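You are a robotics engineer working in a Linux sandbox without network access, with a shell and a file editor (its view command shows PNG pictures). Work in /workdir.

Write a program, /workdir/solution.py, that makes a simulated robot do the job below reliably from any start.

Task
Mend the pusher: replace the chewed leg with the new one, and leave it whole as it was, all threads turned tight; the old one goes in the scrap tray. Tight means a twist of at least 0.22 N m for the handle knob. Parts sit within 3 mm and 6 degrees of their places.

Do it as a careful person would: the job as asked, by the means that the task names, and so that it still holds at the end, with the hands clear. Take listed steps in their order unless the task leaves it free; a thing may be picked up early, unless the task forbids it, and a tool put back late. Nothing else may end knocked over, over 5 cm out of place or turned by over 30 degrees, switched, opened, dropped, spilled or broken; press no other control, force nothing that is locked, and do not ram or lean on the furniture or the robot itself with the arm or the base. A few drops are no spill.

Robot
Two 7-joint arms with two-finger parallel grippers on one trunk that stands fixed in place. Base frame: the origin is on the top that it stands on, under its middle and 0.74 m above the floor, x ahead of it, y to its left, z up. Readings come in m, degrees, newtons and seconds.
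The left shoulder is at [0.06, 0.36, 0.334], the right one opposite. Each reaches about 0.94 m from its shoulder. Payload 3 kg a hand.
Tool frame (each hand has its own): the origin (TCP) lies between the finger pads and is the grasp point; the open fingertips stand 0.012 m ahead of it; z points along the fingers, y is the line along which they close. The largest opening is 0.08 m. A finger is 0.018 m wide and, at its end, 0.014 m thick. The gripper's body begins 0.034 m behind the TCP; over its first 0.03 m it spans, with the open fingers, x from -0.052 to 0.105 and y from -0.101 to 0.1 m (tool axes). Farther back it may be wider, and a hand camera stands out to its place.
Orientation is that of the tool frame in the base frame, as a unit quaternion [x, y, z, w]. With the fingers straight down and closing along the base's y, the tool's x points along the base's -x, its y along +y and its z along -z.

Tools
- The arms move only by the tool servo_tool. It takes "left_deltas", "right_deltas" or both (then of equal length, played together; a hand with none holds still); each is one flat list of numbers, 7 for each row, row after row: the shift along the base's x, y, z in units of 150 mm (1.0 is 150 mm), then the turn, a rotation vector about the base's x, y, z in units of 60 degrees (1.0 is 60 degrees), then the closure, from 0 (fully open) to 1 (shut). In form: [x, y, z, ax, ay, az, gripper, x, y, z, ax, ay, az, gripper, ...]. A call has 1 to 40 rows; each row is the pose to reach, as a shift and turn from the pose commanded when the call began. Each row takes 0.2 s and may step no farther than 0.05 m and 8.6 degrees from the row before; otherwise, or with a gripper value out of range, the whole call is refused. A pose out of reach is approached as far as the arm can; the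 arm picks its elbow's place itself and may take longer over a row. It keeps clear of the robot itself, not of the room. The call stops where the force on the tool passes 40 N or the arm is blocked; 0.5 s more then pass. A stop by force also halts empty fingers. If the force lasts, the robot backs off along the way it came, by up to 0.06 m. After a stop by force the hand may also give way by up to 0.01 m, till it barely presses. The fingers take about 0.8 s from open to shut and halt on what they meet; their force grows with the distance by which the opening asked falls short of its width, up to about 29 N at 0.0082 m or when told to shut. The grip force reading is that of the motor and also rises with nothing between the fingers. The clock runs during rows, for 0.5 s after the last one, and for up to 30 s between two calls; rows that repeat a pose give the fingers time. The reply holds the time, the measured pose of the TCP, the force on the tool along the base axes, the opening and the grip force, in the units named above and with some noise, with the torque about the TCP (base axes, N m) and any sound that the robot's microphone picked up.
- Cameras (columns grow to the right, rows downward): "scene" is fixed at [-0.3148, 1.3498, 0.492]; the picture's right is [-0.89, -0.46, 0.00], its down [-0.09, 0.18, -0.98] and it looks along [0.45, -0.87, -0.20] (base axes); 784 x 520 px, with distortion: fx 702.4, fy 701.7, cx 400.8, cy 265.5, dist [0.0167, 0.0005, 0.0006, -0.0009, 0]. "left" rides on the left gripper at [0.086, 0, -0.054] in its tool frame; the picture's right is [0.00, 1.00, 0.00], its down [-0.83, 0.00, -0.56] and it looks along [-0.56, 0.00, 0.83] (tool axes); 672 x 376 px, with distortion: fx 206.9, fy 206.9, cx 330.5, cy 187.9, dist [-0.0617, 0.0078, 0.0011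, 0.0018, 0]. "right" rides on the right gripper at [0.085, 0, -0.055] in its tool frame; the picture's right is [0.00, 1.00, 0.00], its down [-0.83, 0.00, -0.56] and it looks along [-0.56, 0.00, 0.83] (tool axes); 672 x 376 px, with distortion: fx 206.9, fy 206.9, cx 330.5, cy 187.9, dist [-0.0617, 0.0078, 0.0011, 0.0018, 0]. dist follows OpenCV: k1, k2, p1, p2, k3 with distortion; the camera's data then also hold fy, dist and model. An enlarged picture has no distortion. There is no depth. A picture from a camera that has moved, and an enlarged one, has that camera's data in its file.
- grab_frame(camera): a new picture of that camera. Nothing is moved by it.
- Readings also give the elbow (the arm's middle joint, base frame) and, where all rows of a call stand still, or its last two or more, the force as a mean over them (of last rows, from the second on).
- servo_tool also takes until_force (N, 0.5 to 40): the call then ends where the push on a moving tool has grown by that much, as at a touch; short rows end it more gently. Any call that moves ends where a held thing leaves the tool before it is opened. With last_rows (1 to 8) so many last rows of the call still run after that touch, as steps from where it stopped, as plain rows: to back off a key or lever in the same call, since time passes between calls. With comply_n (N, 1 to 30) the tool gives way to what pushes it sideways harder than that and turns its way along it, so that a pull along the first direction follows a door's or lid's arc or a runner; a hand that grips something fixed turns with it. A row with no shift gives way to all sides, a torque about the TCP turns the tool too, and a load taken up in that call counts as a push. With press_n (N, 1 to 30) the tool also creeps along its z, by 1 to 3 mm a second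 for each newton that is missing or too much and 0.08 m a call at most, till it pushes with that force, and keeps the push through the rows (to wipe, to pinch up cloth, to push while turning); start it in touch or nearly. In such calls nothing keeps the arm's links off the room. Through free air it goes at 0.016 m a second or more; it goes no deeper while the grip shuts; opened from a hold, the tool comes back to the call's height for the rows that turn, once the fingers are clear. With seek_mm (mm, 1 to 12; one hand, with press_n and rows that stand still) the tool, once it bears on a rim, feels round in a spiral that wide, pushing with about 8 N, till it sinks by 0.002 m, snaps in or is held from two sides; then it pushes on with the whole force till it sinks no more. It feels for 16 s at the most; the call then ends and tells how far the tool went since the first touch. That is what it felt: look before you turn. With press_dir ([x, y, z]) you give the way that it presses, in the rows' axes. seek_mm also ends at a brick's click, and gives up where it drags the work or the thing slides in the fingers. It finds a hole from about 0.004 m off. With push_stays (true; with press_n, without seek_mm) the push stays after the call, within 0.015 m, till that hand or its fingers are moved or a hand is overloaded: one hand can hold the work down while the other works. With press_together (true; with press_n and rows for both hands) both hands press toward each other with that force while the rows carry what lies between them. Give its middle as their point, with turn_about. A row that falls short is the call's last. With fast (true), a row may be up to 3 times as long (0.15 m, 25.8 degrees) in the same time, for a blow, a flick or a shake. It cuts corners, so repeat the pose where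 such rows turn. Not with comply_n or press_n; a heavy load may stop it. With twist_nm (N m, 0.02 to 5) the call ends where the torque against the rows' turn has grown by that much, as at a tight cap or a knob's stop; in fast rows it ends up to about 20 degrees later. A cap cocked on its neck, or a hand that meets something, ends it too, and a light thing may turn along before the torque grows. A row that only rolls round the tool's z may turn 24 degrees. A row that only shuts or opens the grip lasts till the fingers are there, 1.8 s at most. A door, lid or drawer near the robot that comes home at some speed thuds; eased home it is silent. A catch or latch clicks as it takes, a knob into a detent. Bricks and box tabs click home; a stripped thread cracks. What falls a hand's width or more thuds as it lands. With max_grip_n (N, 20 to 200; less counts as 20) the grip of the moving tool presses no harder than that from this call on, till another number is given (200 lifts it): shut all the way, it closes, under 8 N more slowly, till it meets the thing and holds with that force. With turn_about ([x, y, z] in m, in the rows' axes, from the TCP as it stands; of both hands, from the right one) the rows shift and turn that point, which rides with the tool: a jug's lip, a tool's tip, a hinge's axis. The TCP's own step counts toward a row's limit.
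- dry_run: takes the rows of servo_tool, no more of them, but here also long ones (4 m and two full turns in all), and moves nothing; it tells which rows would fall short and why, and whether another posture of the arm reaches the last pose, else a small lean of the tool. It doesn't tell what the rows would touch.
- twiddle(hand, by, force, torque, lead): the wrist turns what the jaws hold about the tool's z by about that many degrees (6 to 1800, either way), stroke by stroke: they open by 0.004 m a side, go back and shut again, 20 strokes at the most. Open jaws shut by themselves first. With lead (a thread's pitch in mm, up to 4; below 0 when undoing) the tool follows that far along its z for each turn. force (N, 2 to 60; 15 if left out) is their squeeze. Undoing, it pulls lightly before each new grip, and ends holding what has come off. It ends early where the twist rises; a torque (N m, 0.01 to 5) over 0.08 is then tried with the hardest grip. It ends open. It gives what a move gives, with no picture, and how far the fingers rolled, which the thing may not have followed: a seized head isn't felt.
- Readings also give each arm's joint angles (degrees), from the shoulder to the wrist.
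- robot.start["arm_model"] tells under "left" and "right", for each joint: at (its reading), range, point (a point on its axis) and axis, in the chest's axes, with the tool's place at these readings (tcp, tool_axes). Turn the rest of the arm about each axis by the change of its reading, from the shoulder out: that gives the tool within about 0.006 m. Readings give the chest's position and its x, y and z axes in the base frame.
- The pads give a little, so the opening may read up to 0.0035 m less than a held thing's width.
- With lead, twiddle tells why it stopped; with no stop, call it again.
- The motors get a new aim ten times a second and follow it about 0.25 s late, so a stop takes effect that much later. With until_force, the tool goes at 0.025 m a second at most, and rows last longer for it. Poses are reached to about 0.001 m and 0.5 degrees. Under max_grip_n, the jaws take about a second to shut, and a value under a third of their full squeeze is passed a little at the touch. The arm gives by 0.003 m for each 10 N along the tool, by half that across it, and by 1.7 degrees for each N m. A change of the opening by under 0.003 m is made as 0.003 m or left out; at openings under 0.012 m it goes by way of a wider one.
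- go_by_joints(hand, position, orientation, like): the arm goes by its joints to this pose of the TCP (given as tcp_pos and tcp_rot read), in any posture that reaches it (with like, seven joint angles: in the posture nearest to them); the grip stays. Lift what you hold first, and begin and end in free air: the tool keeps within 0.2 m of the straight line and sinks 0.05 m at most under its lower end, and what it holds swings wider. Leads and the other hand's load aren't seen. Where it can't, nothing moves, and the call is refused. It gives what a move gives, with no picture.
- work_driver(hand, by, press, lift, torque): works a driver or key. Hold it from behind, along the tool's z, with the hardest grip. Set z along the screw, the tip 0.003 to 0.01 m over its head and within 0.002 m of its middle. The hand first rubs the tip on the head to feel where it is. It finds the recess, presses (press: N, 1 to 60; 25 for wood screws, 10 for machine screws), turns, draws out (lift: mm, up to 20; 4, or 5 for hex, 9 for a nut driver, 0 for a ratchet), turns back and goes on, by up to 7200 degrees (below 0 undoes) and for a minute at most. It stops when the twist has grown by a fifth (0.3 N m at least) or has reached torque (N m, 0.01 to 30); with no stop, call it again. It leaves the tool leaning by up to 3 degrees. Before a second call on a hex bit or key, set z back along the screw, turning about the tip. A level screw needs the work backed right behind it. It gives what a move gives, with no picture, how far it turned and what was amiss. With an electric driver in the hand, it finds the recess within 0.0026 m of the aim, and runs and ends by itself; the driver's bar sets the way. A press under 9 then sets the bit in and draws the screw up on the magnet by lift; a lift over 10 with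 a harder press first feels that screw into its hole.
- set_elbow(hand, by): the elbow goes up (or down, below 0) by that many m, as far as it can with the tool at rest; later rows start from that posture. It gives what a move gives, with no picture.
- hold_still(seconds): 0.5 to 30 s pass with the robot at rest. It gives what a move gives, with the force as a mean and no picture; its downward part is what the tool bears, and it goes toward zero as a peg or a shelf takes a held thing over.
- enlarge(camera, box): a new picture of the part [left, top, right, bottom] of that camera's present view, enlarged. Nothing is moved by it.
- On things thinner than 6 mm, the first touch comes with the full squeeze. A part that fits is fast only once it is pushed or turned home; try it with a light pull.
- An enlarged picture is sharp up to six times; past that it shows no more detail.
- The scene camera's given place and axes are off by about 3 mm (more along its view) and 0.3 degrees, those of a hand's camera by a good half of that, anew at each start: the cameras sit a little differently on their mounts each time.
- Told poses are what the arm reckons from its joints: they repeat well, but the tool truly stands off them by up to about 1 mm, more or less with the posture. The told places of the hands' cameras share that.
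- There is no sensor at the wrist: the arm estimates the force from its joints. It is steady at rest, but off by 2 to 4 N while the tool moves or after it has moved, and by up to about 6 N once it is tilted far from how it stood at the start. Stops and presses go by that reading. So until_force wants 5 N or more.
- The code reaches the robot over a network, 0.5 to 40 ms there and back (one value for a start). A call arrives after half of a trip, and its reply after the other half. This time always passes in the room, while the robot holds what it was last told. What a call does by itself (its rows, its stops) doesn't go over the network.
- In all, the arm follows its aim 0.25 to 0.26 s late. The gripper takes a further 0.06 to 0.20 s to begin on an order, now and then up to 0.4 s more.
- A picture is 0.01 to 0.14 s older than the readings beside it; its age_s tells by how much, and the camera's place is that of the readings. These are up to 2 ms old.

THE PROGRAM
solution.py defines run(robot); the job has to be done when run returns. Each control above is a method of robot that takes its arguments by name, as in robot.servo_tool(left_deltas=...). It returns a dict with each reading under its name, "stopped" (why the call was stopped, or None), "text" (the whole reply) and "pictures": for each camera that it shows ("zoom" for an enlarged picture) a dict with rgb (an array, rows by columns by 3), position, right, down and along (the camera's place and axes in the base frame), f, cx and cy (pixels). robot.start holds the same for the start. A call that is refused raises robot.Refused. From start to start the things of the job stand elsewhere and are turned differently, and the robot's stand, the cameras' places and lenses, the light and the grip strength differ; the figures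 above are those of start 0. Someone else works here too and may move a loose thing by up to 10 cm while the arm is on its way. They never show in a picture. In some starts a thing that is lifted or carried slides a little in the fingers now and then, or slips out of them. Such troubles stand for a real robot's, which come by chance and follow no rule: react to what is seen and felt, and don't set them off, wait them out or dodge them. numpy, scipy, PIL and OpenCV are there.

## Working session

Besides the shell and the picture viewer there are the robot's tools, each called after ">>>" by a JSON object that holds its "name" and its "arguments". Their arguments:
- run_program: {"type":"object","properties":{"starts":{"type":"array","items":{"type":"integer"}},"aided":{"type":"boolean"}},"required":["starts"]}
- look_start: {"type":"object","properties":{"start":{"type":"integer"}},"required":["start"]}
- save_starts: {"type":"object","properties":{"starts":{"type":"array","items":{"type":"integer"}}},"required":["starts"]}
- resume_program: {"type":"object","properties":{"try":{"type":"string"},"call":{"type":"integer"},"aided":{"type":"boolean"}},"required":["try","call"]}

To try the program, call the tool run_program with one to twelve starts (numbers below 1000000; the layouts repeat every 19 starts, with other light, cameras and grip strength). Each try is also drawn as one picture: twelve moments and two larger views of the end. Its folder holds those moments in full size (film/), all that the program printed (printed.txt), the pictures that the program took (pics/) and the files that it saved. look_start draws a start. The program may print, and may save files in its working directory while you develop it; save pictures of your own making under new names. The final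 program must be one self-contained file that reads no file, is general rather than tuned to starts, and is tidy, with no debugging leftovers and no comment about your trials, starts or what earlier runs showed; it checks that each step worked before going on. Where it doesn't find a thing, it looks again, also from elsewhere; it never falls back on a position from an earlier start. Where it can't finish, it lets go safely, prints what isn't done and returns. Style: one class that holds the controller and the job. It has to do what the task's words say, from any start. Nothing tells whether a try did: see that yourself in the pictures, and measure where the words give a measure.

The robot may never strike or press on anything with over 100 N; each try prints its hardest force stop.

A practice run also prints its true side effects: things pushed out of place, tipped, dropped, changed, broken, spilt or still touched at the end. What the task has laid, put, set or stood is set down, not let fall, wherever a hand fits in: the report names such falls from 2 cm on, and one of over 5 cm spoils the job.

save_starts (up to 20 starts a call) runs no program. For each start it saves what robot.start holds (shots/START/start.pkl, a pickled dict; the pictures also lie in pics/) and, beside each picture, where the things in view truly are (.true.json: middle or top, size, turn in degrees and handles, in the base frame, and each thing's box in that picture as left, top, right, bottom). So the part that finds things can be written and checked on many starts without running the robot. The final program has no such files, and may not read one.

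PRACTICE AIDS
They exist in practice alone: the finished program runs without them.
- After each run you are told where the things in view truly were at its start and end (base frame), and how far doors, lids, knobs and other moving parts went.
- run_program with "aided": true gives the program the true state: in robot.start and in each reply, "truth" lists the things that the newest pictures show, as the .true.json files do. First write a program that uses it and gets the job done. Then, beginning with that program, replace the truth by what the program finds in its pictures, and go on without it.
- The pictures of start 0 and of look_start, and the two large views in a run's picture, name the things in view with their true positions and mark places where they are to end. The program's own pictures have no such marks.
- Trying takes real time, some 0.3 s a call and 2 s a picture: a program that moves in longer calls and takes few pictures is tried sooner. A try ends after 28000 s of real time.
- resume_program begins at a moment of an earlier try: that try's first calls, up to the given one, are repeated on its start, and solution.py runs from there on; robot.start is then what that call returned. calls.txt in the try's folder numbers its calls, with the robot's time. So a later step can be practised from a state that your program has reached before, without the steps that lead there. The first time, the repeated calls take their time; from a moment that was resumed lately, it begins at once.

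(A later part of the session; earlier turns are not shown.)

```bash
cd /workdir; sed -n 420,830p src/c_job.py
```

```text
                                                    self.variants(name, place)], STANDING, (9, 5, 3, 2))
        if support > LIKELY:
            self.put(name, None, pose)
        return support > LIKELY

    def refit(self, name, views):
        """Follow a standing thing that may have shifted a little; False if it is not seen there."""
        last = upright(self.pose(name))
        pose, support = self.best_fit(views, name, self.variants(name, last), STANDING, (8, 4, 2, 2))
        seen = support > np.interp(self.shift(name, last, pose), (0.004, 0.012), (LIKELY, SURE))
        if seen:
            self.put(name, None, pose)
        return seen

    def find(self, name, view, leeway=0.015):
        """Bring a standing thing's pose up to date; it is a setback if the thing has moved far."""
        last = upright(self.pose(name))
        if not self.refit(name, [view]) and not self.seek([view], name, 0.12):
            self.lost.add(name)
            raise RuntimeError(f"the {name} is out of sight")
        if self.shift(name, last, self.pose(name)) > leeway:
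            raise RuntimeError(f"the {name} is not where it was")

    def shift(self, name, before, after):
        """How far a thing's farthest moved point has gone between two standing poses."""
        step = offset(before, after)
        return np.linalg.norm(step[:2]) + (0 if name in KNOBS else 0.1 * abs(step[5]))

    def locate(self, views, name, radius):
        """Search the views for a part that may lie anyhow, this far round where it was."""
        last, others, spots = self.pose(name), self.scene([name]), spots_on(SHAPES[name])
        ground = widened(self.heights([name], robot=False), 0.005)
        room = np.float32(self.bare & ~self.robot_cells(0))
        ceiling = room * (widened(ground, 0.03) + (0.04 if name in KNOBS else 0.09))
        ceiling *= np.linalg.norm(GRID[..., :2] - last[:2, 3], axis=-1) < radius
        seat = self.pose("sole") @ SEATS[name] @ frame(z=0.008 * (name in KNOBS))

        def merit(pose, support):
            """A fit's support, less for floating, sinking in or lying among other things."""
            if self.seated(name, pose):
                return support + 0.1
            points = carry(pose, spots)
            hover = -heights_under(ground, pose[None], spots).max()
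            overlap = sum(within(shape, carry(np.linalg.inv(at), points), -0.003).mean()
                          for shape, at in others)
            among = (heights_under(room, upright(pose)[None], spots * (1, 0, 0)) == 0).mean()
            return support - 50 * max(hover - 0.002, -0.002 - points[:, 2].min(), 0) - overlap - among

        fits = [self.best_fit(views, name, self.variants(name, guess)[:3 if name in KNOBS else 1],
                              FALLEN, (7, 4, 3, 2))
                for guess in [seat] + search_fallen(views, SHAPES[name], others, ceiling)]
        pose, support = max(fits, key=lambda result: merit(*result))
        if merit(pose, support) < (0.25 if name == "old leg" else LIKELY):
            return False
        self.put(name, None, max(lookalikes(name, pose), key=lambda alike: np.vdot(alike, last)))
        return True

    def seated(self, name, pose):
        """Whether a part at this pose sits on its seat; a knob may be anywhere on its thread."""
        seat = self.pose("sole") @ SEATS[name]
        step = min((offset(seat, alike) for alike in lookalikes(name, pose)), key=np.linalg.norm)
        if name in KNOBS:
            askew = tilt(pose) > 12 or not -0.003 < step[2] < 0.012
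        else:
            askew = np.linalg.norm(step[3:]) > 0.06 or abs(step[2]) > 0.003
        return not askew and np.linalg.norm(step[:2]) < 0.004

    def hunt(self, name):
        """Look for a lost thing from near where it was, or failing that over the whole workplace."""
        look_for = self.seek if name in ("sole", "tray") else self.locate
        for _ in range(2):
            spot = upright(self.pose(name))
            self.use(min(HANDS, key=lambda hand: self.reluctance(hand) + self.strain(
                hand, self.with_wrist(hand, *spot[:3, 3], -45)[None])[0]))
            views = self.views_round(spot)
            if not (self.refit("sole", views) and name == "sole" or look_for(views, name, 0.2)):
                look_for(self.overview(), name, 1.0)
            elif np.linalg.norm((self.pose(name) - spot)[:2, 3]) < 0.1:
                return
        raise RuntimeError(f"the {name} is nowhere to be seen")

    def peek(self, name, goal):
        """Look past the load at the thing that it is to go into, from beside its goal."""
        load = self.held()
        above = raised(goal, 0.1 - goal[2, 3]) @ np.linalg.inv(self.taken)
        poses = np.array([above @ frame(0.035, y) for y in (0.06, -0.06)])
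        heights = self.heights()
        cost = (self.effort(self.hand, poses, heights)
                + crowding(heights, poses @ self.taken, self.footprint(load)))
        self.travel(poses[cost.argmin()])
        view = self.look()
        self.see_in_hand(load, view)
        self.find(name, view)

    def views_round(self, pose):
        """Three near views from all sides, taken above the nearest spot that the arm has room at."""
        spots = GRID[::2, ::2, :2].reshape(-1, 2)
        cost = (20 * np.linalg.norm(spots - pose[:2, 3], axis=1) + 99 * (spots[:, 0] > 0.42)
                + self.strain(self.hand, self.with_wrist(self.hand, *spots.T, 0, -45)))
        views = []
        for wrist in (-165, -45, 70):
            self.travel(self.with_wrist(self.hand, *spots[cost.argmin()], 0.21, wrist))
            views.append(self.look())
        return views

    def overview(self):
        """High views of the whole workplace by the working hand."""
        views = []
        self.rise(0.25)
        for y, yaw in ((0.19, 90), (0.19, 0), (-0.17, 0), (-0.17, -90)):
            self.travel(frame(0.38, SIDE[self.hand] * y, 0.36, SIDE[self.hand] * yaw) @ DOWN)
            views.append(self.look())
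        return views

    def survey(self):
        """Find the pusher, the tray and the new leg, and map what else is on the table."""
        self.holder.clear()
        for self.hand in HANDS:
            self.rise(0.38)
        outer, inner = sorted(HANDS, key=lambda hand: -SIDE[hand] * self.aim[hand][1, 3])
        self.hand = inner
        self.move(frame(0.45, SIDE[inner] * 0.15, 0.38, heading(self.aim[inner])) @ DOWN)
        self.use(inner)
        views = self.overview()
        for name in ("sole", "tray", "new leg"):
            self.put(name, None, frame(0.3))
            if name == "sole":
                for part in SEATS.keys() - {"sole", "new leg"}:
                    self.holder[part], self.local[part] = "sole", SEATS[part]
            if not self.seek(views, name, 1.0):
                self.use(outer if self.hand == inner else inner)
                views = self.overview()
                if not self.seek(views, name, 1.0):
                    raise RuntimeError(f"the {name} is nowhere to be seen")
        self.map_table(views)

    def map_table(self, views):
        """Mark the bare table; take small things on it as low, large ones as rising slopes."""
        views = [masked(view, self.scene(), 3) for view in views]
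        match, seen = evidence(views, GRID, TABLE)
        apart = CELL * ndimage.distance_transform_edt(top_view(self.scene(), MAP_X, MAP_Y)[0] == 0)
        wide = (match * seen > 0.5).any(axis=0) | ((apart < 0.09) & ~seen.any(axis=0))
        patches, _ = ndimage.label(ndimage.binary_opening(ndimage.binary_closing(wide), iterations=2))
        wide = patches == np.bincount(patches[patches > 0]).argmax()
        row = np.arange(len(MAP_X))[:, None]
        last_bare = np.maximum.accumulate(np.where(wide, row, -1), axis=0)
        slope = np.minimum(0.012 + 1.5 * CELL * (row - last_bare), 0.28)
        small = ndimage.binary_opening(unlike_table(views, GRID + (0, 0, 0.016)), np.ones((2, 2)))
        self.bare = ndimage.binary_opening(wide & ~(small & (apart > 0.04)), iterations=2)
        self.clutter = np.float32(np.where(wide, 0.025, slope)
                                  * (~self.bare & (last_bare >= 0) & ~self.robot_cells(0.05)))

    def calibrate(self, hand):
        """Find a hand camera's true seat from three views of the pusher round one spot."""
        self.use(hand)
        views = self.views_round(self.pose("sole"))
        self.find("sole", views[0])
        pose, support, mount = fit(views, self.model("sole"), self.scene(self.group("sole")),
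                                   upright(self.pose("sole")), STANDING, (6, 3, 2, 2), MOUNT)
        if support < SURE:
            raise RuntimeError("the views of the pusher do not agree")
        self.mount[self.hand] = self.mount[self.hand] @ mount
        scars = [self.scars(views, pose @ SEATS[leg]) for leg in ("old leg", "good leg")]
        self.put("sole", None, pose)
        if scars[1] > scars[0]:
            self.put("sole", None, pose @ frame(yaw=180))
            for knob in KNOBS:
                self.local[knob] = self.local[knob] @ frame(yaw=180)

    def scars(self, views, leg):
        """The share of a leg's top that the saw has marked black."""
        points = carry(leg, np.array([(x, 0.002 * y, 0.043) for x in np.arange(-0.085, 0.085, 0.001)
                                      for y in (-1, 1)]))
        match, seen = evidence(views, points[None], ORANGE)
        for shown, view in zip(seen, views):
            eye = view.camera[:3, 3]
            shown &= cast(self.scene(), eye, points - eye)[0] > 0.97
        return (seen & (match < 0.3)).sum() / max(seen.sum(), 1)

    def see_in_hand(self, name, view):
        """Fit the held thing, which may have slid or tipped between the pads."""
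        tool, slack = self.tool(self.hand), KNOB_IN_HAND if name in KNOBS else IN_HAND
        guesses = self.variants(name, tool @ self.taken)[:3 if name in KNOBS else 1]
        pose, support = self.best_fit([view], name, guesses, slack, (10, 5, 3, 2))
        if support < SURE:
            guesses = [tool @ nudge([x, 0, z, 0, lean, 0]) @ self.taken for x in (-0.012, 0, 0.012)
                       for z in (0, 0.004) for lean in (-0.12, 0, 0.12)]
            pose, support = self.best_fit([view], name, guesses, slack, (20, 10, 5, 3, 2))
        if support < LIKELY:
            self.lost.add(name)
            raise RuntimeError(f"the {name} does not sit well in the hand")
        self.put(name, self.hand, pose)

    def see_seated(self, name, view):
        """Fit a part where it sits on the sole; gives its step from its proper seat."""
        seat = self.pose("sole") @ SEATS[name]
        guesses = self.variants(name, self.pose(name)) if name in KNOBS else [seat]
        pose, support = self.best_fit([view], name, guesses,
                                      KNOB_SEATED if name in KNOBS else SEATED, (8, 4, 2, 2))
        if support < LIKELY:
            self.lost.add(name)
            raise RuntimeError(f"the {name} is not on the pusher")
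        self.put(name, "sole", pose)
        return offset(seat, pose)

    def check_seated(self, name):
        view = self.look()
        self.find("sole", view, leeway=1.0)
        return self.see_seated(name, view)

    # ---- Choosing

    def free_spots(self, name):
        """Places on the bare table for a thing, with a cost for each."""
        heights = np.maximum(self.heights(self.group(name)), np.float32(0.02) * ~self.bare)
        spots = GRID[::4, ::4][widened(heights, 0.025)[::4, ::4] == 0]
        turns = np.array([0]) if name in KNOBS else np.arange(-180, 180, 15)
        here = self.pose(name)
        poses = frame(spots[:, :1], spots[:, 1:2], 0, heading(here) + turns).reshape(-1, 4, 4)
        cost = crowding(heights, poses, self.footprint(name)) + np.tile(0.003 * abs(turns), len(spots))
        cost += 3 * np.linalg.norm(poses[:, :2, 3] - here[:2, 3], axis=1)
        cost += heights_under(widened(np.float32(~self.bare), 0.08), poses, np.zeros((1, 3)))[:, 0]
        cost += np.interp(np.linalg.norm(poses[:, :2, 3], axis=1), (0.15, 0.21, 0.26), (8, 1, 0))
        elbow_room = 0.175 if name == "handle" else 0.075
        for other in {"sole", "tray", "new leg"} - {name}:
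            distance = np.linalg.norm(poses[:, :2, 3] - self.pose(other)[:2, 3], axis=1)
            cost += 40 * np.maximum(elbow_room - distance, 0)
        return poses, cost

    def choose(self, name, goals, costs, onto=None):
        """The easiest hand, grip and goal for moving a thing, or None if there is no way."""
        offsets = GRIPS[name].offsets[:1 if onto == "sole" else None]
        if self.held():
            grips = [(self.hand, np.linalg.inv(self.local[name]), 0)]
            if onto == "sole" and not self.well_held(name):
                return None
        else:
            here = self.heights(self.group(self.root(name)))
            grips = [(hand, grip_on(name, yaw, along), 25 * along + self.reluctance(hand))
                     for hand in HANDS for along in offsets
                     for yaw in range(0, 360, 18 if name in KNOBS else 180)]
            grips = [(hand, grip, cost + self.effort(hand, (self.pose(name) @ grip)[None], here)[0])
                     for hand, grip, cost in grips]
            grips = sorted(grips, key=lambda option: option[2])[:12]
        there = self.heights(self.group(name) + (self.group(onto) if onto and name not in KNOBS else []))
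        keep = np.argsort(costs)[:2500]
        goals, costs, options = goals[keep], costs[keep], []
        for hand, grip, cost in grips:
            total = cost + costs + self.effort(hand, goals @ grip, there)
            options += [(total[i] + 2 * rank, hand, grip, goals[i])
                        for rank, i in enumerate(np.argsort(total)[:4])]
        for cost, hand, grip, goal in sorted(options, key=lambda option: option[0])[:16]:
            if cost < 25:
                self.use(hand)
                if self.reachable(self.errand(name, grip, goal)):
                    return SimpleNamespace(grip=grip, goal=goal, cost=cost)
        return None

    def reluctance(self, hand):
        """The cost of changing hands, and of a hand's setbacks in the present step."""
        return 0.7 * (hand != self.hand) + 3 * max(self.setbacks.count(hand) - 1, 0)

    def well_held(self, name):
        """Whether the load hangs level and near its middle, as it must for a close fit."""
        local = self.local[name]
        return abs(local[0, 3]) < GRIPS[name].offsets[0] + 0.012 and -local[2, 2] > np.cos(0.06)

    def effort(self, hand, poses, heights):
        return self.strain(hand, poses) + crowding(heights, poses, UNDERSIDE)

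    def errand(self, name, grip, goal):
        """The poses that the working hand would pass in bringing a thing to a goal."""
        start, poses = self.aim[self.hand], []
        if not self.held():
            take = self.pose(name) @ grip
            poses, start = self.route(start, raised(take, 0.07)) + [take] * 3, raised(take, 0.05)
        return poses + self.route(start, raised(goal @ grip, 0.04), name, grip) + [goal @ grip]

    # ---- Taking and putting

    def pick(self, name, grip):
        """Look at a thing from just above, take it and lift it clear."""
        style, root = GRIPS[name], self.root(name)
        self.opening[self.hand] = 0.08
        self.travel(raised(self.pose(name) @ grip, 0.07))
        self.untwist()
        view, before = self.look(), self.pose(name)
        self.find(root, view)
        if root != name:
            self.see_seated(name, view)
        if name == "old leg" and root != name and self.scars([view], self.pose(name)) < 0.05:
            raise RuntimeError("this leg shows no saw marks")
        pose = self.pose(name)
        pose = frame(*pose[:3, 3], heading(before if name in KNOBS else pose))
        self.opening[self.hand] = style.opening
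        self.close_in(name, pose @ grip, 0.025)
        self.check_gap(name)
        self.take(name, np.linalg.inv(grip) @ frame(yaw=heading(self.pose(name)) - heading(pose)))
        self.move(raised(self.aim[self.hand], style.entry if root != name else 0.012), 0.008)
        self.see_in_hand(name, self.look())
        self.lost.discard(name)

    def close_in(self, name, tool, height):
        """Feel the way down round a thing from this height and shut the fingers on it."""
        self.lost.add(name)
        self.move(raised(tool, height))
        if self.move(tool, 0.005, until_force=9) and (self.tool(self.hand) - tool)[2, 3] > 0.004:
            raise RuntimeError(f"the fingers landed on the {name}")
        self.set_jaws(0)

    def take(self, name, local):
        self.holder[name], self.local[name], self.taken = self.hand, local, local
        self.width = self.reading("finger_gap")

    def check_gap(self, name):
        if abs(self.reading("finger_gap") - GRIPS[name].width) > 0.004:
            raise RuntimeError(f"the fingers missed the {name}")

    def lower(self, goal):
        """Go down until the load bears on something; gives how far short of the goal that is."""
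        self.move(raised(goal, 0.006), 0.004, until_force=7) or self.move(
            raised(goal, -0.005), 0.002, until_force=7)
        return self.tool(self.hand)[2, 3] - goal[2, 3]

    def release(self, name, holder, pose):
        self.put(name, holder, pose)
        self.set_jaws(max(GRIPS[name].opening, self.width + 0.013))
        self.move(raised(self.aim[self.hand], 0.07))
        self.opening[self.hand] = 0.08

    def set_down(self, name, goal, onto=None):
        """Stand the held thing on the table, or in the tray."""
        if onto:
            inside = np.linalg.inv(self.pose(onto)) @ goal
            self.peek(onto, goal)
            goal = upright(self.pose(onto)) @ inside
        tool, doubtful = goal @ np.linalg.inv(self.local[name]), name in self.lost
        self.travel(raised(tool, 0.04 if onto or doubtful else 0.015))
        if abs(self.lower(tool)) > 0.006 and not doubtful:
            self.lost.add(name)
            raise RuntimeError(f"the {name} did not come to stand")
        self.release(name, onto, goal)

    def insert(self, name, goal):
        """Line the held part up with its seat by eye and slide it down into it."""
        style = GRIPS[name]
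        seat = np.linalg.inv(self.pose("sole")) @ goal
        for shift in ((0, 0), (0, 0), (0, -1), (1, 0), (-1, 0), (0, 1), (1.5, -1), (-1.5, -1)):
            if name in BARS:
                self.peek("sole", self.pose("sole") @ seat)
            self.travel(raised(self.seat_pose(name, seat, shift), style.entry + 0.004))
            for _ in range(3):
                view = self.look()
                self.see_in_hand(name, view)
                if not self.well_held(name):
                    raise RuntimeError(f"the {name} has shifted in the fingers")
                if name not in BARS:
                    self.find("sole", view)
                goal = self.seat_pose(name, seat, shift)
                step = offset(self.tool(self.hand), raised(goal, style.entry))
                self.move(raised(goal, style.entry), 0.01)
                if np.linalg.norm(step[:2]) + 0.1 * np.linalg.norm(step[3:]) < 0.003:
                    break
            if abs(self.lower(raised(goal, 0.008 * (name in KNOBS)))) < 0.003:
                return
            self.move(raised(goal, style.entry), 0.01)
        raise RuntimeError(f"the {name} does not go in")

    def seat_pose(self, name, seat, shift):
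        """The tool pose that puts the held part on its seat, or so many mm beside it."""
        seat = upright(self.pose("sole")) @ frame(*0.001 * np.array(shift)) @ seat
        if name not in KNOBS:
            return seat @ np.linalg.inv(self.local[name])
        level = frame(yaw=heading(self.aim[self.hand])) @ DOWN
        return frame(*seat[:3, 3] - carry(level, self.local[name][:3, 3])) @ level

    def bring(self, name, aims, onto=None):
        """Take a thing for one of the goals that aims() gives, if need be by way of the table."""
        for _ in range(3):
            if not self.held():
                plan = self.choose(name, *aims(), onto) or self.choose(name, *self.relay_spots(name))
                if not plan:
                    raise RuntimeError(f"no hand reaches the {name}")
                self.pick(name, plan.grip)
            plan = self.choose(name, *aims(), onto)
            if plan:
                return plan.goal
            self.unload()
        raise RuntimeError(f"there is no way to bring the {name} to its place")

    def relay_spots(self, name):
        """Free places that both hands reach."""
        poses, cost = self.free_spots(name)
        for hand in HANDS:
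            reach = np.linalg.norm(poses[:, :2, 3] - self.base[hand], axis=1)
            cost += np.interp(reach, (0.28, 0.36, 0.62, 0.75), (3, 0, 0, 3))
        return poses, cost

    def unload(self):
        """Put the load down on a free spot, as near upright as the hand can manage."""
        name = self.held()
        goals, costs = self.turned(name, *self.relay_spots(name))
        if name in self.lost:
            rest = leaning(np.clip(self.lean_for(name, self.local[name]), *LEANS)) @ self.local[name]
            rest = raised(rest, -carry(rest, spots_on(SHAPES[name]))[:, 2].min())
            goals = goals @ np.linalg.inv(upright(rest)) @ rest
        plan = self.choose(name, goals, costs)
        if not plan:
            raise RuntimeError(f"there is no room for the {name}")
        self.set_down(name, plan.goal)
```

```bash
cd /workdir; sed -n 830,1230p src/c_job.py
```

```text
    def lean_for(self, name, local):
        """The lean of the tool at which a knob that it holds like this would stand upright."""
        return np.degrees(np.arctan2(local[0, 2], -local[2, 2])) * (name in KNOBS)

    def turned(self, name, poses, costs):
        """Goals for a knob in every turn, since any will do; other goals as they are."""
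        if name not in KNOBS:
            return poses, costs
        turns = np.arange(-180, 180, 30)[:, None]
        return (frame(*poses[:, :3, 3].T, heading(self.pose(name)) + turns).reshape(-1, 4, 4),
                (costs + 0.002 * abs(turns)).ravel())

    # ---- Retrieving

    def retrieve(self, name):
        """Find a lost thing again and, unless it is in its place, stand it on a free spot."""
        for turn in range(7):
            self.hunt(name)
            if name in ("sole", "tray") or self.settled(name, 10 if turn else 0.1):
                self.lost.remove(name)
                return
            if not self.take_fallen(name):
                self.drag(name)
                continue
            along, camera = np.linalg.inv(self.taken)[0, [3, 0]]
            if name not in KNOBS and self.taken[2, 2] > -0.26 and along * camera > 0.08:
                self.hand_over(name)
            self.unload()
        raise RuntimeError(f"the {name} can't be stood up")

    def settled(self, name, crowd):
        """Whether a part is on its seat, scrapped, or standing with no more than this crowding."""
        pose = self.pose(name)
        if self.seated(name, pose):
            seat = self.pose("sole") @ SEATS[name]
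            if name in KNOBS:
                self.unwound[name] = np.clip(360 * (pose - seat)[2, 3] / PITCH - 300, 0, THREAD)
                seat = frame(*seat[:2, 3], pose[2, 3], heading(pose))
            self.put(name, "sole", seat)
        elif name == "old leg" and self.in_tray(name):
            self.put(name, "tray", pose)
        elif (tilt(pose) < (15 if name in KNOBS else 5) and pose[2, 3] < 0.004
              and crowding(self.heights([name]), upright(pose)[None], self.footprint(name))[0] < crowd):
            self.put(name, None, upright(pose))
        else:
            return False
        return True

    def in_tray(self, name):
        points = carry(np.linalg.inv(self.pose("tray")) @ self.pose(name), spots_on(SHAPES[name]))
        return (abs(points) < (0.135, 0.0425, 0.055)).all()

    def fallen_grips(self, name):
        """Tool poses for taking a part as it lies, each with the width there and a cost."""
        pose = self.pose(name)
        if name in KNOBS:
            head, top = carry(pose, np.array([0, 0, 0.019])), pose[:3, 2]
            for yaw in np.degrees(np.arctan2(top[1], top[0])) + np.arange(0, 360, 30):
                for lean in np.linspace(*LEANS, 6):
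                    tool = frame(*head, yaw) @ leaning(lean)
                    need = self.lean_for(name, np.linalg.inv(tool) @ pose)
                    yield tool, GRIPS[name].width, (0.05 * abs(need - np.clip(need, *LEANS))
                                                    + 0.01 * abs(lean) + 15 * abs(top @ tool[:3, 1]))
            return
        roll = roll_of(pose[2])
        for along in np.arange(-0.09, 0.091, 0.015):
            place, width = grip_across(name, roll, along)
            for camera in (1, -1):
                grip = place @ frame(yaw=90 - 90 * camera) @ DOWN
                if width < 0.062 and not within(SHAPES[name], carry(grip, BODY), 0.008).any():
                    # A bar that has to change hands is best taken by an end, the camera outward.
                    best = 0.09 if abs(roll) > 75 else 0.02
                    yield pose @ grip, width, 30 * abs(along * camera - best)

    def take_fallen(self, name):
        """Pick a part up as it lies; False if there is no room for the fingers."""
        heights, options = self.heights([name]), []
        floor = np.minimum(heights, 0.004)
        for tool, width, cost in self.fallen_grips(name):
            points = hand_points(width + 0.014)
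            tool = raised(tool, max(heights_under(floor, tool[None], points).max() + 0.002, 0))
            options.append((cost + crowding(heights, tool[None], points)[0], [tool], width))
        choice = self.approach(options, 12)
        if not choice:
            return False
        (tool,), width = choice
        self.opening[self.hand] = width + 0.014
        self.close_in(name, tool, 0.05)
        if self.reading("finger_gap") < 0.006:
            raise RuntimeError(f"the fingers missed the {name}")
        self.take(name, np.linalg.inv(tool) @ self.pose(name))
        clear = tool if name in KNOBS else raised(levelled(tool), 0.12 * abs(tool[2, 0]))
        self.move(raised(clear, GRIPS[name].entry + 0.015), 0.008)
        return True

    def approach(self, options, limit):
        """Of (cost, tool poses, detail), go above the easiest that a hand can pass through."""
        options = [(cost + self.reluctance(hand) + self.strain(hand, np.array(poses)).max(),
                    hand, poses, detail) for cost, poses, detail in options for hand in HANDS]
        for cost, hand, poses, detail in sorted(options, key=lambda option: option[0])[:12]:
            if cost - self.reluctance(hand) < limit:
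                self.use(hand)
                hover = raised(poses[0], 0.2 - poses[0][2, 3])
                if self.reachable(self.route(self.aim[hand], hover)[::-2][::-1] + poses):
                    self.travel(hover)
                    self.untwist()
                    return poses, detail
        return None

    def drag(self, name):
        """Draw a part out into the open, with the shut fingertips pressed onto it."""
        heights, spots = self.heights([name]), carry(self.pose(name), spots_on(SHAPES[name]))
        turns = frame(yaw=np.arange(0, 360, 15))
        room = sum(crowding(heights, frame(*far * turns[:, :2, 0].T), spots) for far in (0.02, 0.04))
        way = frame(*0.04 * turns[room.argmin(), :2, 0])
        top = spots[np.linalg.norm((spots - spots.mean(axis=0))[:, :2], axis=1) < 0.025, 2].max()
        touches = frame(*spots.mean(axis=0)[:2], top + 0.012) @ turns @ DOWN
        costs = sum(crowding(heights, poses, hand_points(0)) for poses in (touches, way @ touches))
        choice = self.approach([(cost, [touch, way @ touch], None)
                                for cost, touch in zip(costs, touches)], 25)
        if not choice:
            raise RuntimeError(f"no hand reaches the {name}")
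        touch = choice[0][0]
        self.opening[self.hand] = 0
        self.move(raised(touch, 0.03))
        if self.move(raised(touch, -0.012), 0.003, until_force=6):
            self.move(way @ self.aim[self.hand], 0.003, press_n=6)
        self.rise(0.2)

    def hand_over(self, name):
        """Pass a fallen bar to the other hand, which takes it a quarter turn nearer to its top."""
        giver, grip = self.hand, np.linalg.inv(self.taken)
        roll, end = 90 * round(roll_of(-self.taken[2]) / 90), np.sign(grip[0, 3])
        place, width = grip_across(name, roll - 90 * np.sign(roll), -GRIPS[name].offsets[0] * end)
        other_grip = place @ frame(yaw=90 + 90 * end) @ DOWN
        bar = min((frame(0.3, 0, 0.22, yaw) @ rolled(roll - 45 * np.sign(roll)) for yaw in (0, 180)),
                  key=lambda bar: SIDE[giver] * (bar @ grip)[1, 2])
        self.rise(0.22)
        self.travel(bar @ grip)
        self.hand = OTHER[giver]
        try:
            self.opening[self.hand] = 0.07
            self.travel(bar @ other_grip @ frame(z=-0.15))
            self.move(bar @ other_grip @ frame(z=-0.04))
            if not self.move(bar @ other_grip, 0.005, until_force=9):
                self.set_jaws(0)
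                if abs(self.reading("finger_gap") - width) < 0.005:
                    self.take(name, np.linalg.inv(other_grip))
                    self.hand = giver
        finally:
            self.set_jaws(0.07)
            self.move(self.aim[self.hand] @ frame(z=-0.15))
            self.use(self.holder[name])
        self.move(levelled(self.aim[self.hand]))

    # ---- Knobs

    def knob_plans(self, knob, soles, heights):
        """For each hand and facing: its cost of working on a knob, at each pose of the sole."""
        outward = soles @ SEATS[knob] @ frame(z=TURNING_HEIGHT, yaw=180 * (knob == KNOBS[0]))
        return {(hand, facing): 0.5 * (facing == 180) + np.max(
            [self.effort(hand, outward @ frame(yaw=facing + yaw) @ DOWN, heights)
             for yaw in np.linspace(-SWING, SWING, 7)], axis=0) for hand in HANDS for facing in (0, 180)}

    def over_knob(self, knob, turn):
        """The tool pose for turning a knob, so many degrees from the camera pointing outward."""
        z = SEATS[knob][2, 3] + TURNING_HEIGHT + PITCH * np.clip(self.unwound[knob], 0, THREAD) / 360
        return frame(*self.axis, z, heading(self.pose("sole")) + 180 * (knob == KNOBS[0]) + turn) @ DOWN

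    def stud(self, knob):
        return (self.pose("sole") @ SEATS[knob])[:2, 3]

    def see_knob(self, knob, leeway):
        """Look at a knob on the pusher; where its height belies the count of turns, trust that."""
        seen = 360 * self.check_seated(knob)[2] / PITCH
        if np.linalg.norm(self.stud(knob) - self.axis) > leeway:
            raise RuntimeError("the pusher has shifted")
        if abs(seen - min(self.unwound[knob], THREAD)) > 900:
            self.unwound[knob] = np.clip(seen, 0, THREAD)

    def reach_knob(self, knob):
        """Bring the open fingers of a hand down round a knob; gives the hand's facing."""
        self.axis = self.stud(knob)
        plans = self.knob_plans(knob, self.pose("sole")[None], self.heights(self.group("sole")))
        for hand, facing in sorted(plans, key=lambda key: plans[key][0] + self.reluctance(key[0])):
            self.use(hand)
            hover = raised(self.over_knob(knob, facing), 0.06)
            swing = [self.over_knob(knob, facing + yaw) for yaw in (0, SWING, 0, -SWING)]
            if self.reachable(self.route(self.aim[hand], hover)[::-3][::-1] + swing):
                break
        else:
            raise RuntimeError(f"no hand reaches the {knob}")
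        self.opening[hand] = 0.08
        self.travel(hover)
        self.untwist()
        self.see_knob(knob, 0.015)
        self.axis = self.stud(knob)
        self.opening[hand] = GRIPS[knob].opening
        self.move(raised(self.over_knob(knob, facing), 0.025))
        if self.move(self.over_knob(knob, facing), 0.005, until_force=9):
            raise RuntimeError(f"the fingers landed on the {knob}")
        return facing

    def stroke(self, knob, facing, sense):
        """Take hold of a knob and turn it as far as the hand can. True if it resisted hard."""
        # A lobe has to point straight at one of the pads, or the grip would squeeze the knob out.
        lobe = heading(self.pose(knob)) + 90 - heading(self.over_knob(knob, facing - SWING * sense))
        skip = max(0, (sense * lobe + 6) % 36 - 6)
        aim, start = self.aim[self.hand], self.over_knob(knob, facing - (SWING - skip) * sense)
        level = frame(*start[:3, 3], heading(aim)) @ DOWN
        rows = self.straight(aim, level) + helix(level, wrap(heading(start) - heading(aim)), 22, 0)
        self.servo(rows + rows[-1:], [GRIPS[knob].opening] * len(rows) + [0])
        self.check_gap(knob)
        if self.unwound[knob] < (200 if sense < 0 else 100):
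            turned, resisted = self.firm_turn(knob, sense)
        else:
            turned, resisted = 2 * SWING - skip, False
            self.servo(helix(start, turned * sense, 22, PITCH))
        self.unwound[knob] += turned * sense
        self.local[knob] = self.local[knob] @ frame(z=PITCH * turned * sense / 360, yaw=turned * sense)
        return resisted

    def let_go(self, knob):
        if not self.opening[self.hand]:
            self.set_jaws(GRIPS[knob].opening)
        self.see_knob(knob, 0.007)

    def firm_turn(self, knob, sense):
        """Turn the held knob by one lobe while pressing the pusher onto the table to hold it.

        The press slants toward the pusher's middle, so that the far end grips the table too.
        """
        start, inward = self.aim[self.hand], self.pose("sole")[:2, 3] - self.stud(knob)
        press = {"press_n": float(min(18, 0.56 * self.reading("grip_force"))),
                 "press_dir": [*(0.27 * inward / np.linalg.norm(inward)).tolist(), -0.96]}
        self.servo([start] * 6, **press)
        aim, stop = self.aim[self.hand], {"twist_nm": TIGHT} if sense < 0 else {}
        stopped = self.servo(helix(aim, 72 * sense, 4, 0), **press, **stop)
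        end = self.tool(self.hand)
        # The press leaves the arm's aim some way below the tool, so this lift may come out short.
        with suppress(RuntimeError):
            self.servo([end, raised(end, 0.008)], [GRIPS[knob].opening] * 2)
        self.aim[self.hand] = self.tool(self.hand)
        if start[2, 3] - end[2, 3] > 0.005:
            raise RuntimeError(f"the {knob} slid between the pads")
        return abs(wrap(heading(end) - heading(aim))), stopped

    def unscrew(self, knob):
        facing = self.reach_knob(knob)
        for _ in range(36):
            self.stroke(knob, facing, 1)
            if self.unwound[knob] > THREAD + 150:
                self.take(knob, np.linalg.inv(frame(z=TURNING_HEIGHT) @ DOWN))
                self.move(raised(self.aim[self.hand], GRIPS[knob].entry), 0.005)
                self.see_in_hand(knob, self.look())
                return
            self.let_go(knob)
        raise RuntimeError(f"the {knob} does not come off")

    def tighten(self, knob):
        """Screw a knob down until it has three times resisted hard and is seen to turn no farther."""
        facing, stalls = self.reach_knob(knob), 0
        for _ in range(40):
            before = heading(self.local[knob])
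            stalls = stalls + 1 if self.stroke(knob, facing, -1) else 0
            self.let_go(knob)
            gain = abs((heading(self.local[knob]) - before + 36) % 72 - 36)
            if stalls > 4 or stalls > 2 and gain < 7:
                self.move(raised(self.aim[self.hand], 0.06))
                if self.unwound[knob] > 300:
                    raise RuntimeError(f"the {knob} has jammed above its seat")
                return
        raise RuntimeError(f"the {knob} does not come tight")

    # ---- The job

    def sites(self):
        """Places for the pusher near its own, with the cost of the knob work at each."""
        here = self.pose("sole")
        steps = np.arange(-0.16, 0.161, 0.02)
        moves = np.array([(x, y, yaw) for x in steps for y in steps for yaw in range(-90, 91, 15)])
        poses = frame(*(here[:2, 3] + moves[:, :2]).T, 0, heading(here) + moves[:, 2])
        heights = self.heights(self.group("sole"))
        work = sum(np.min(list(self.knob_plans(knob, poses, heights).values()), axis=0) for knob in KNOBS)
        room = crowding(np.maximum(heights, np.float32(0.02) * ~self.bare), poses, self.footprint("sole"))
        return poses, work + room + 8 * np.linalg.norm(moves * [1, 1, 0.0015], axis=1)

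    def make_room(self):
        """Move the pusher if a knob stands where no hand can work on it with ease."""
        here, heights = self.pose("sole"), self.heights(self.group("sole"))
        if self.held() or any(min(self.knob_plans(knob, here[None], heights).values())[0] > 4
                              for knob in KNOBS):
            self.home = self.home or [here]
            self.set_down("sole", self.bring("sole", self.sites))

    def put_back(self):
        if self.home:
            self.set_down("sole", self.bring("sole", lambda: (np.array(self.home), np.zeros(1))))

    def take_off(self, name):
        """Take a part off the pusher and stand it on the table."""
        if name in KNOBS and self.holder[name] == "sole":
            self.unscrew(name)
        if self.holder[name]:
            self.set_down(name, self.bring(name, lambda: self.turned(name, *self.free_spots(name))))

    def scrap(self, name):
        def aims():
            steps = np.array([(x, y) for x in (0, -0.012, 0.012) for y in (0, -0.01, 0.01)])
            return (np.array([self.pose("tray") @ frame(x, y, 0.004, yaw) @ frame(y=-0.005)
                              for yaw in (0, 180) for x, y in steps]),
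                    np.tile(60 * np.linalg.norm(steps, axis=1), 2))
        if self.holder[name] != "tray":
            self.set_down(name, self.bring(name, aims, "tray"), "tray")
            pose, support = self.best_fit([self.look()], name, [self.pose(name)], STANDING, (8, 4, 2, 2))
            self.put(name, "tray", pose)
            if support < LIKELY or not self.in_tray(name):
                self.lost.add(name)
                raise RuntimeError(f"the {name} is not seen in the tray")

    def assemble(self, name):
        def aims():
            flips = (0, 180) if name in BARS else (0,)
            poses = np.array([self.pose("sole") @ SEATS[name] @ frame(yaw=yaw) for yaw in flips])
            return self.turned(name, poses, np.array(flips) / 45)
        if self.holder[name] != "sole":
            self.insert(name, self.bring(name, aims, "sole"))
            seat = self.pose("sole") @ SEATS[name]
            if name in KNOBS:
                self.unwound[name] = THREAD
                seat = raised(seat, PITCH * THREAD / 360)
            self.release(name, "sole", seat)
        if name in KNOBS:
            self.tighten(name)
        elif np.linalg.norm(self.check_seated(name)[:3]) > 0.0028:
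            self.lost.add(name)
            raise RuntimeError(f"the {name} is not right down in its seat")

    def attempt(self, task, step, *arguments):
        """Do a step; after a setback, set things right and try it afresh."""
        self.setbacks = []
        while len(self.setbacks) < 8:
            try:
                if self.setbacks:
                    self.recover()
                step(*arguments)
                return True
            except (RuntimeError, self.robot.Refused) as setback:
                print(f"Trying to {task}: {setback}")
                self.setbacks.append(self.hand)
        return False

    def back_off(self):
        """Get the hand up into free air, and the arm back into its natural posture."""
        with suppress(RuntimeError):
            if not self.held() and not self.opening[self.hand]:
                self.set_jaws(min(self.reading("finger_gap") + 0.016, 0.08))
        with suppress(RuntimeError):
            self.rise(0.2)
            self.move(levelled(self.aim[self.hand]))
        self.untwist()

    def recover(self):
        self.back_off()
        if self.held() and (self.lost or len(self.setbacks) > 1):
            self.unload()
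        for name in [name for name in SHAPES if name in self.lost]:
            self.retrieve(name)

    def withdraw(self):
        """Set down what is still held and take the hands clear."""
        self.back_off()
        if self.held():
            self.lost.add(self.held())
            self.unload()
        self.use(self.hand)
        self.park()

    def mend(self):
        steps = [("find the things", self.survey),
                 *((f"set the {hand} camera true", self.calibrate, hand) for hand in HANDS),
                 ("make room round the pusher", self.make_room),
                 *((f"take the {name} off", self.take_off, name) for name in (*KNOBS, *BARS[::-1])),
                 ("put the old leg in the scrap tray", self.scrap, "old leg"),
                 *((f"fit the {name}", self.assemble, name)
                   for name in ("new leg", *BARS, *KNOBS[::-1])),
                 ("put the pusher back in its place", self.put_back)]
        while steps and self.attempt(*steps[0]):
            steps.pop(0)
        self.lost.clear()
        self.attempt("take the hands clear", self.withdraw)
        print("Not done: " + ", ".join(step[0] for step in steps) if steps else "The pusher is mended.")


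def run(robot):
    PusherMender(robot).mend()
```

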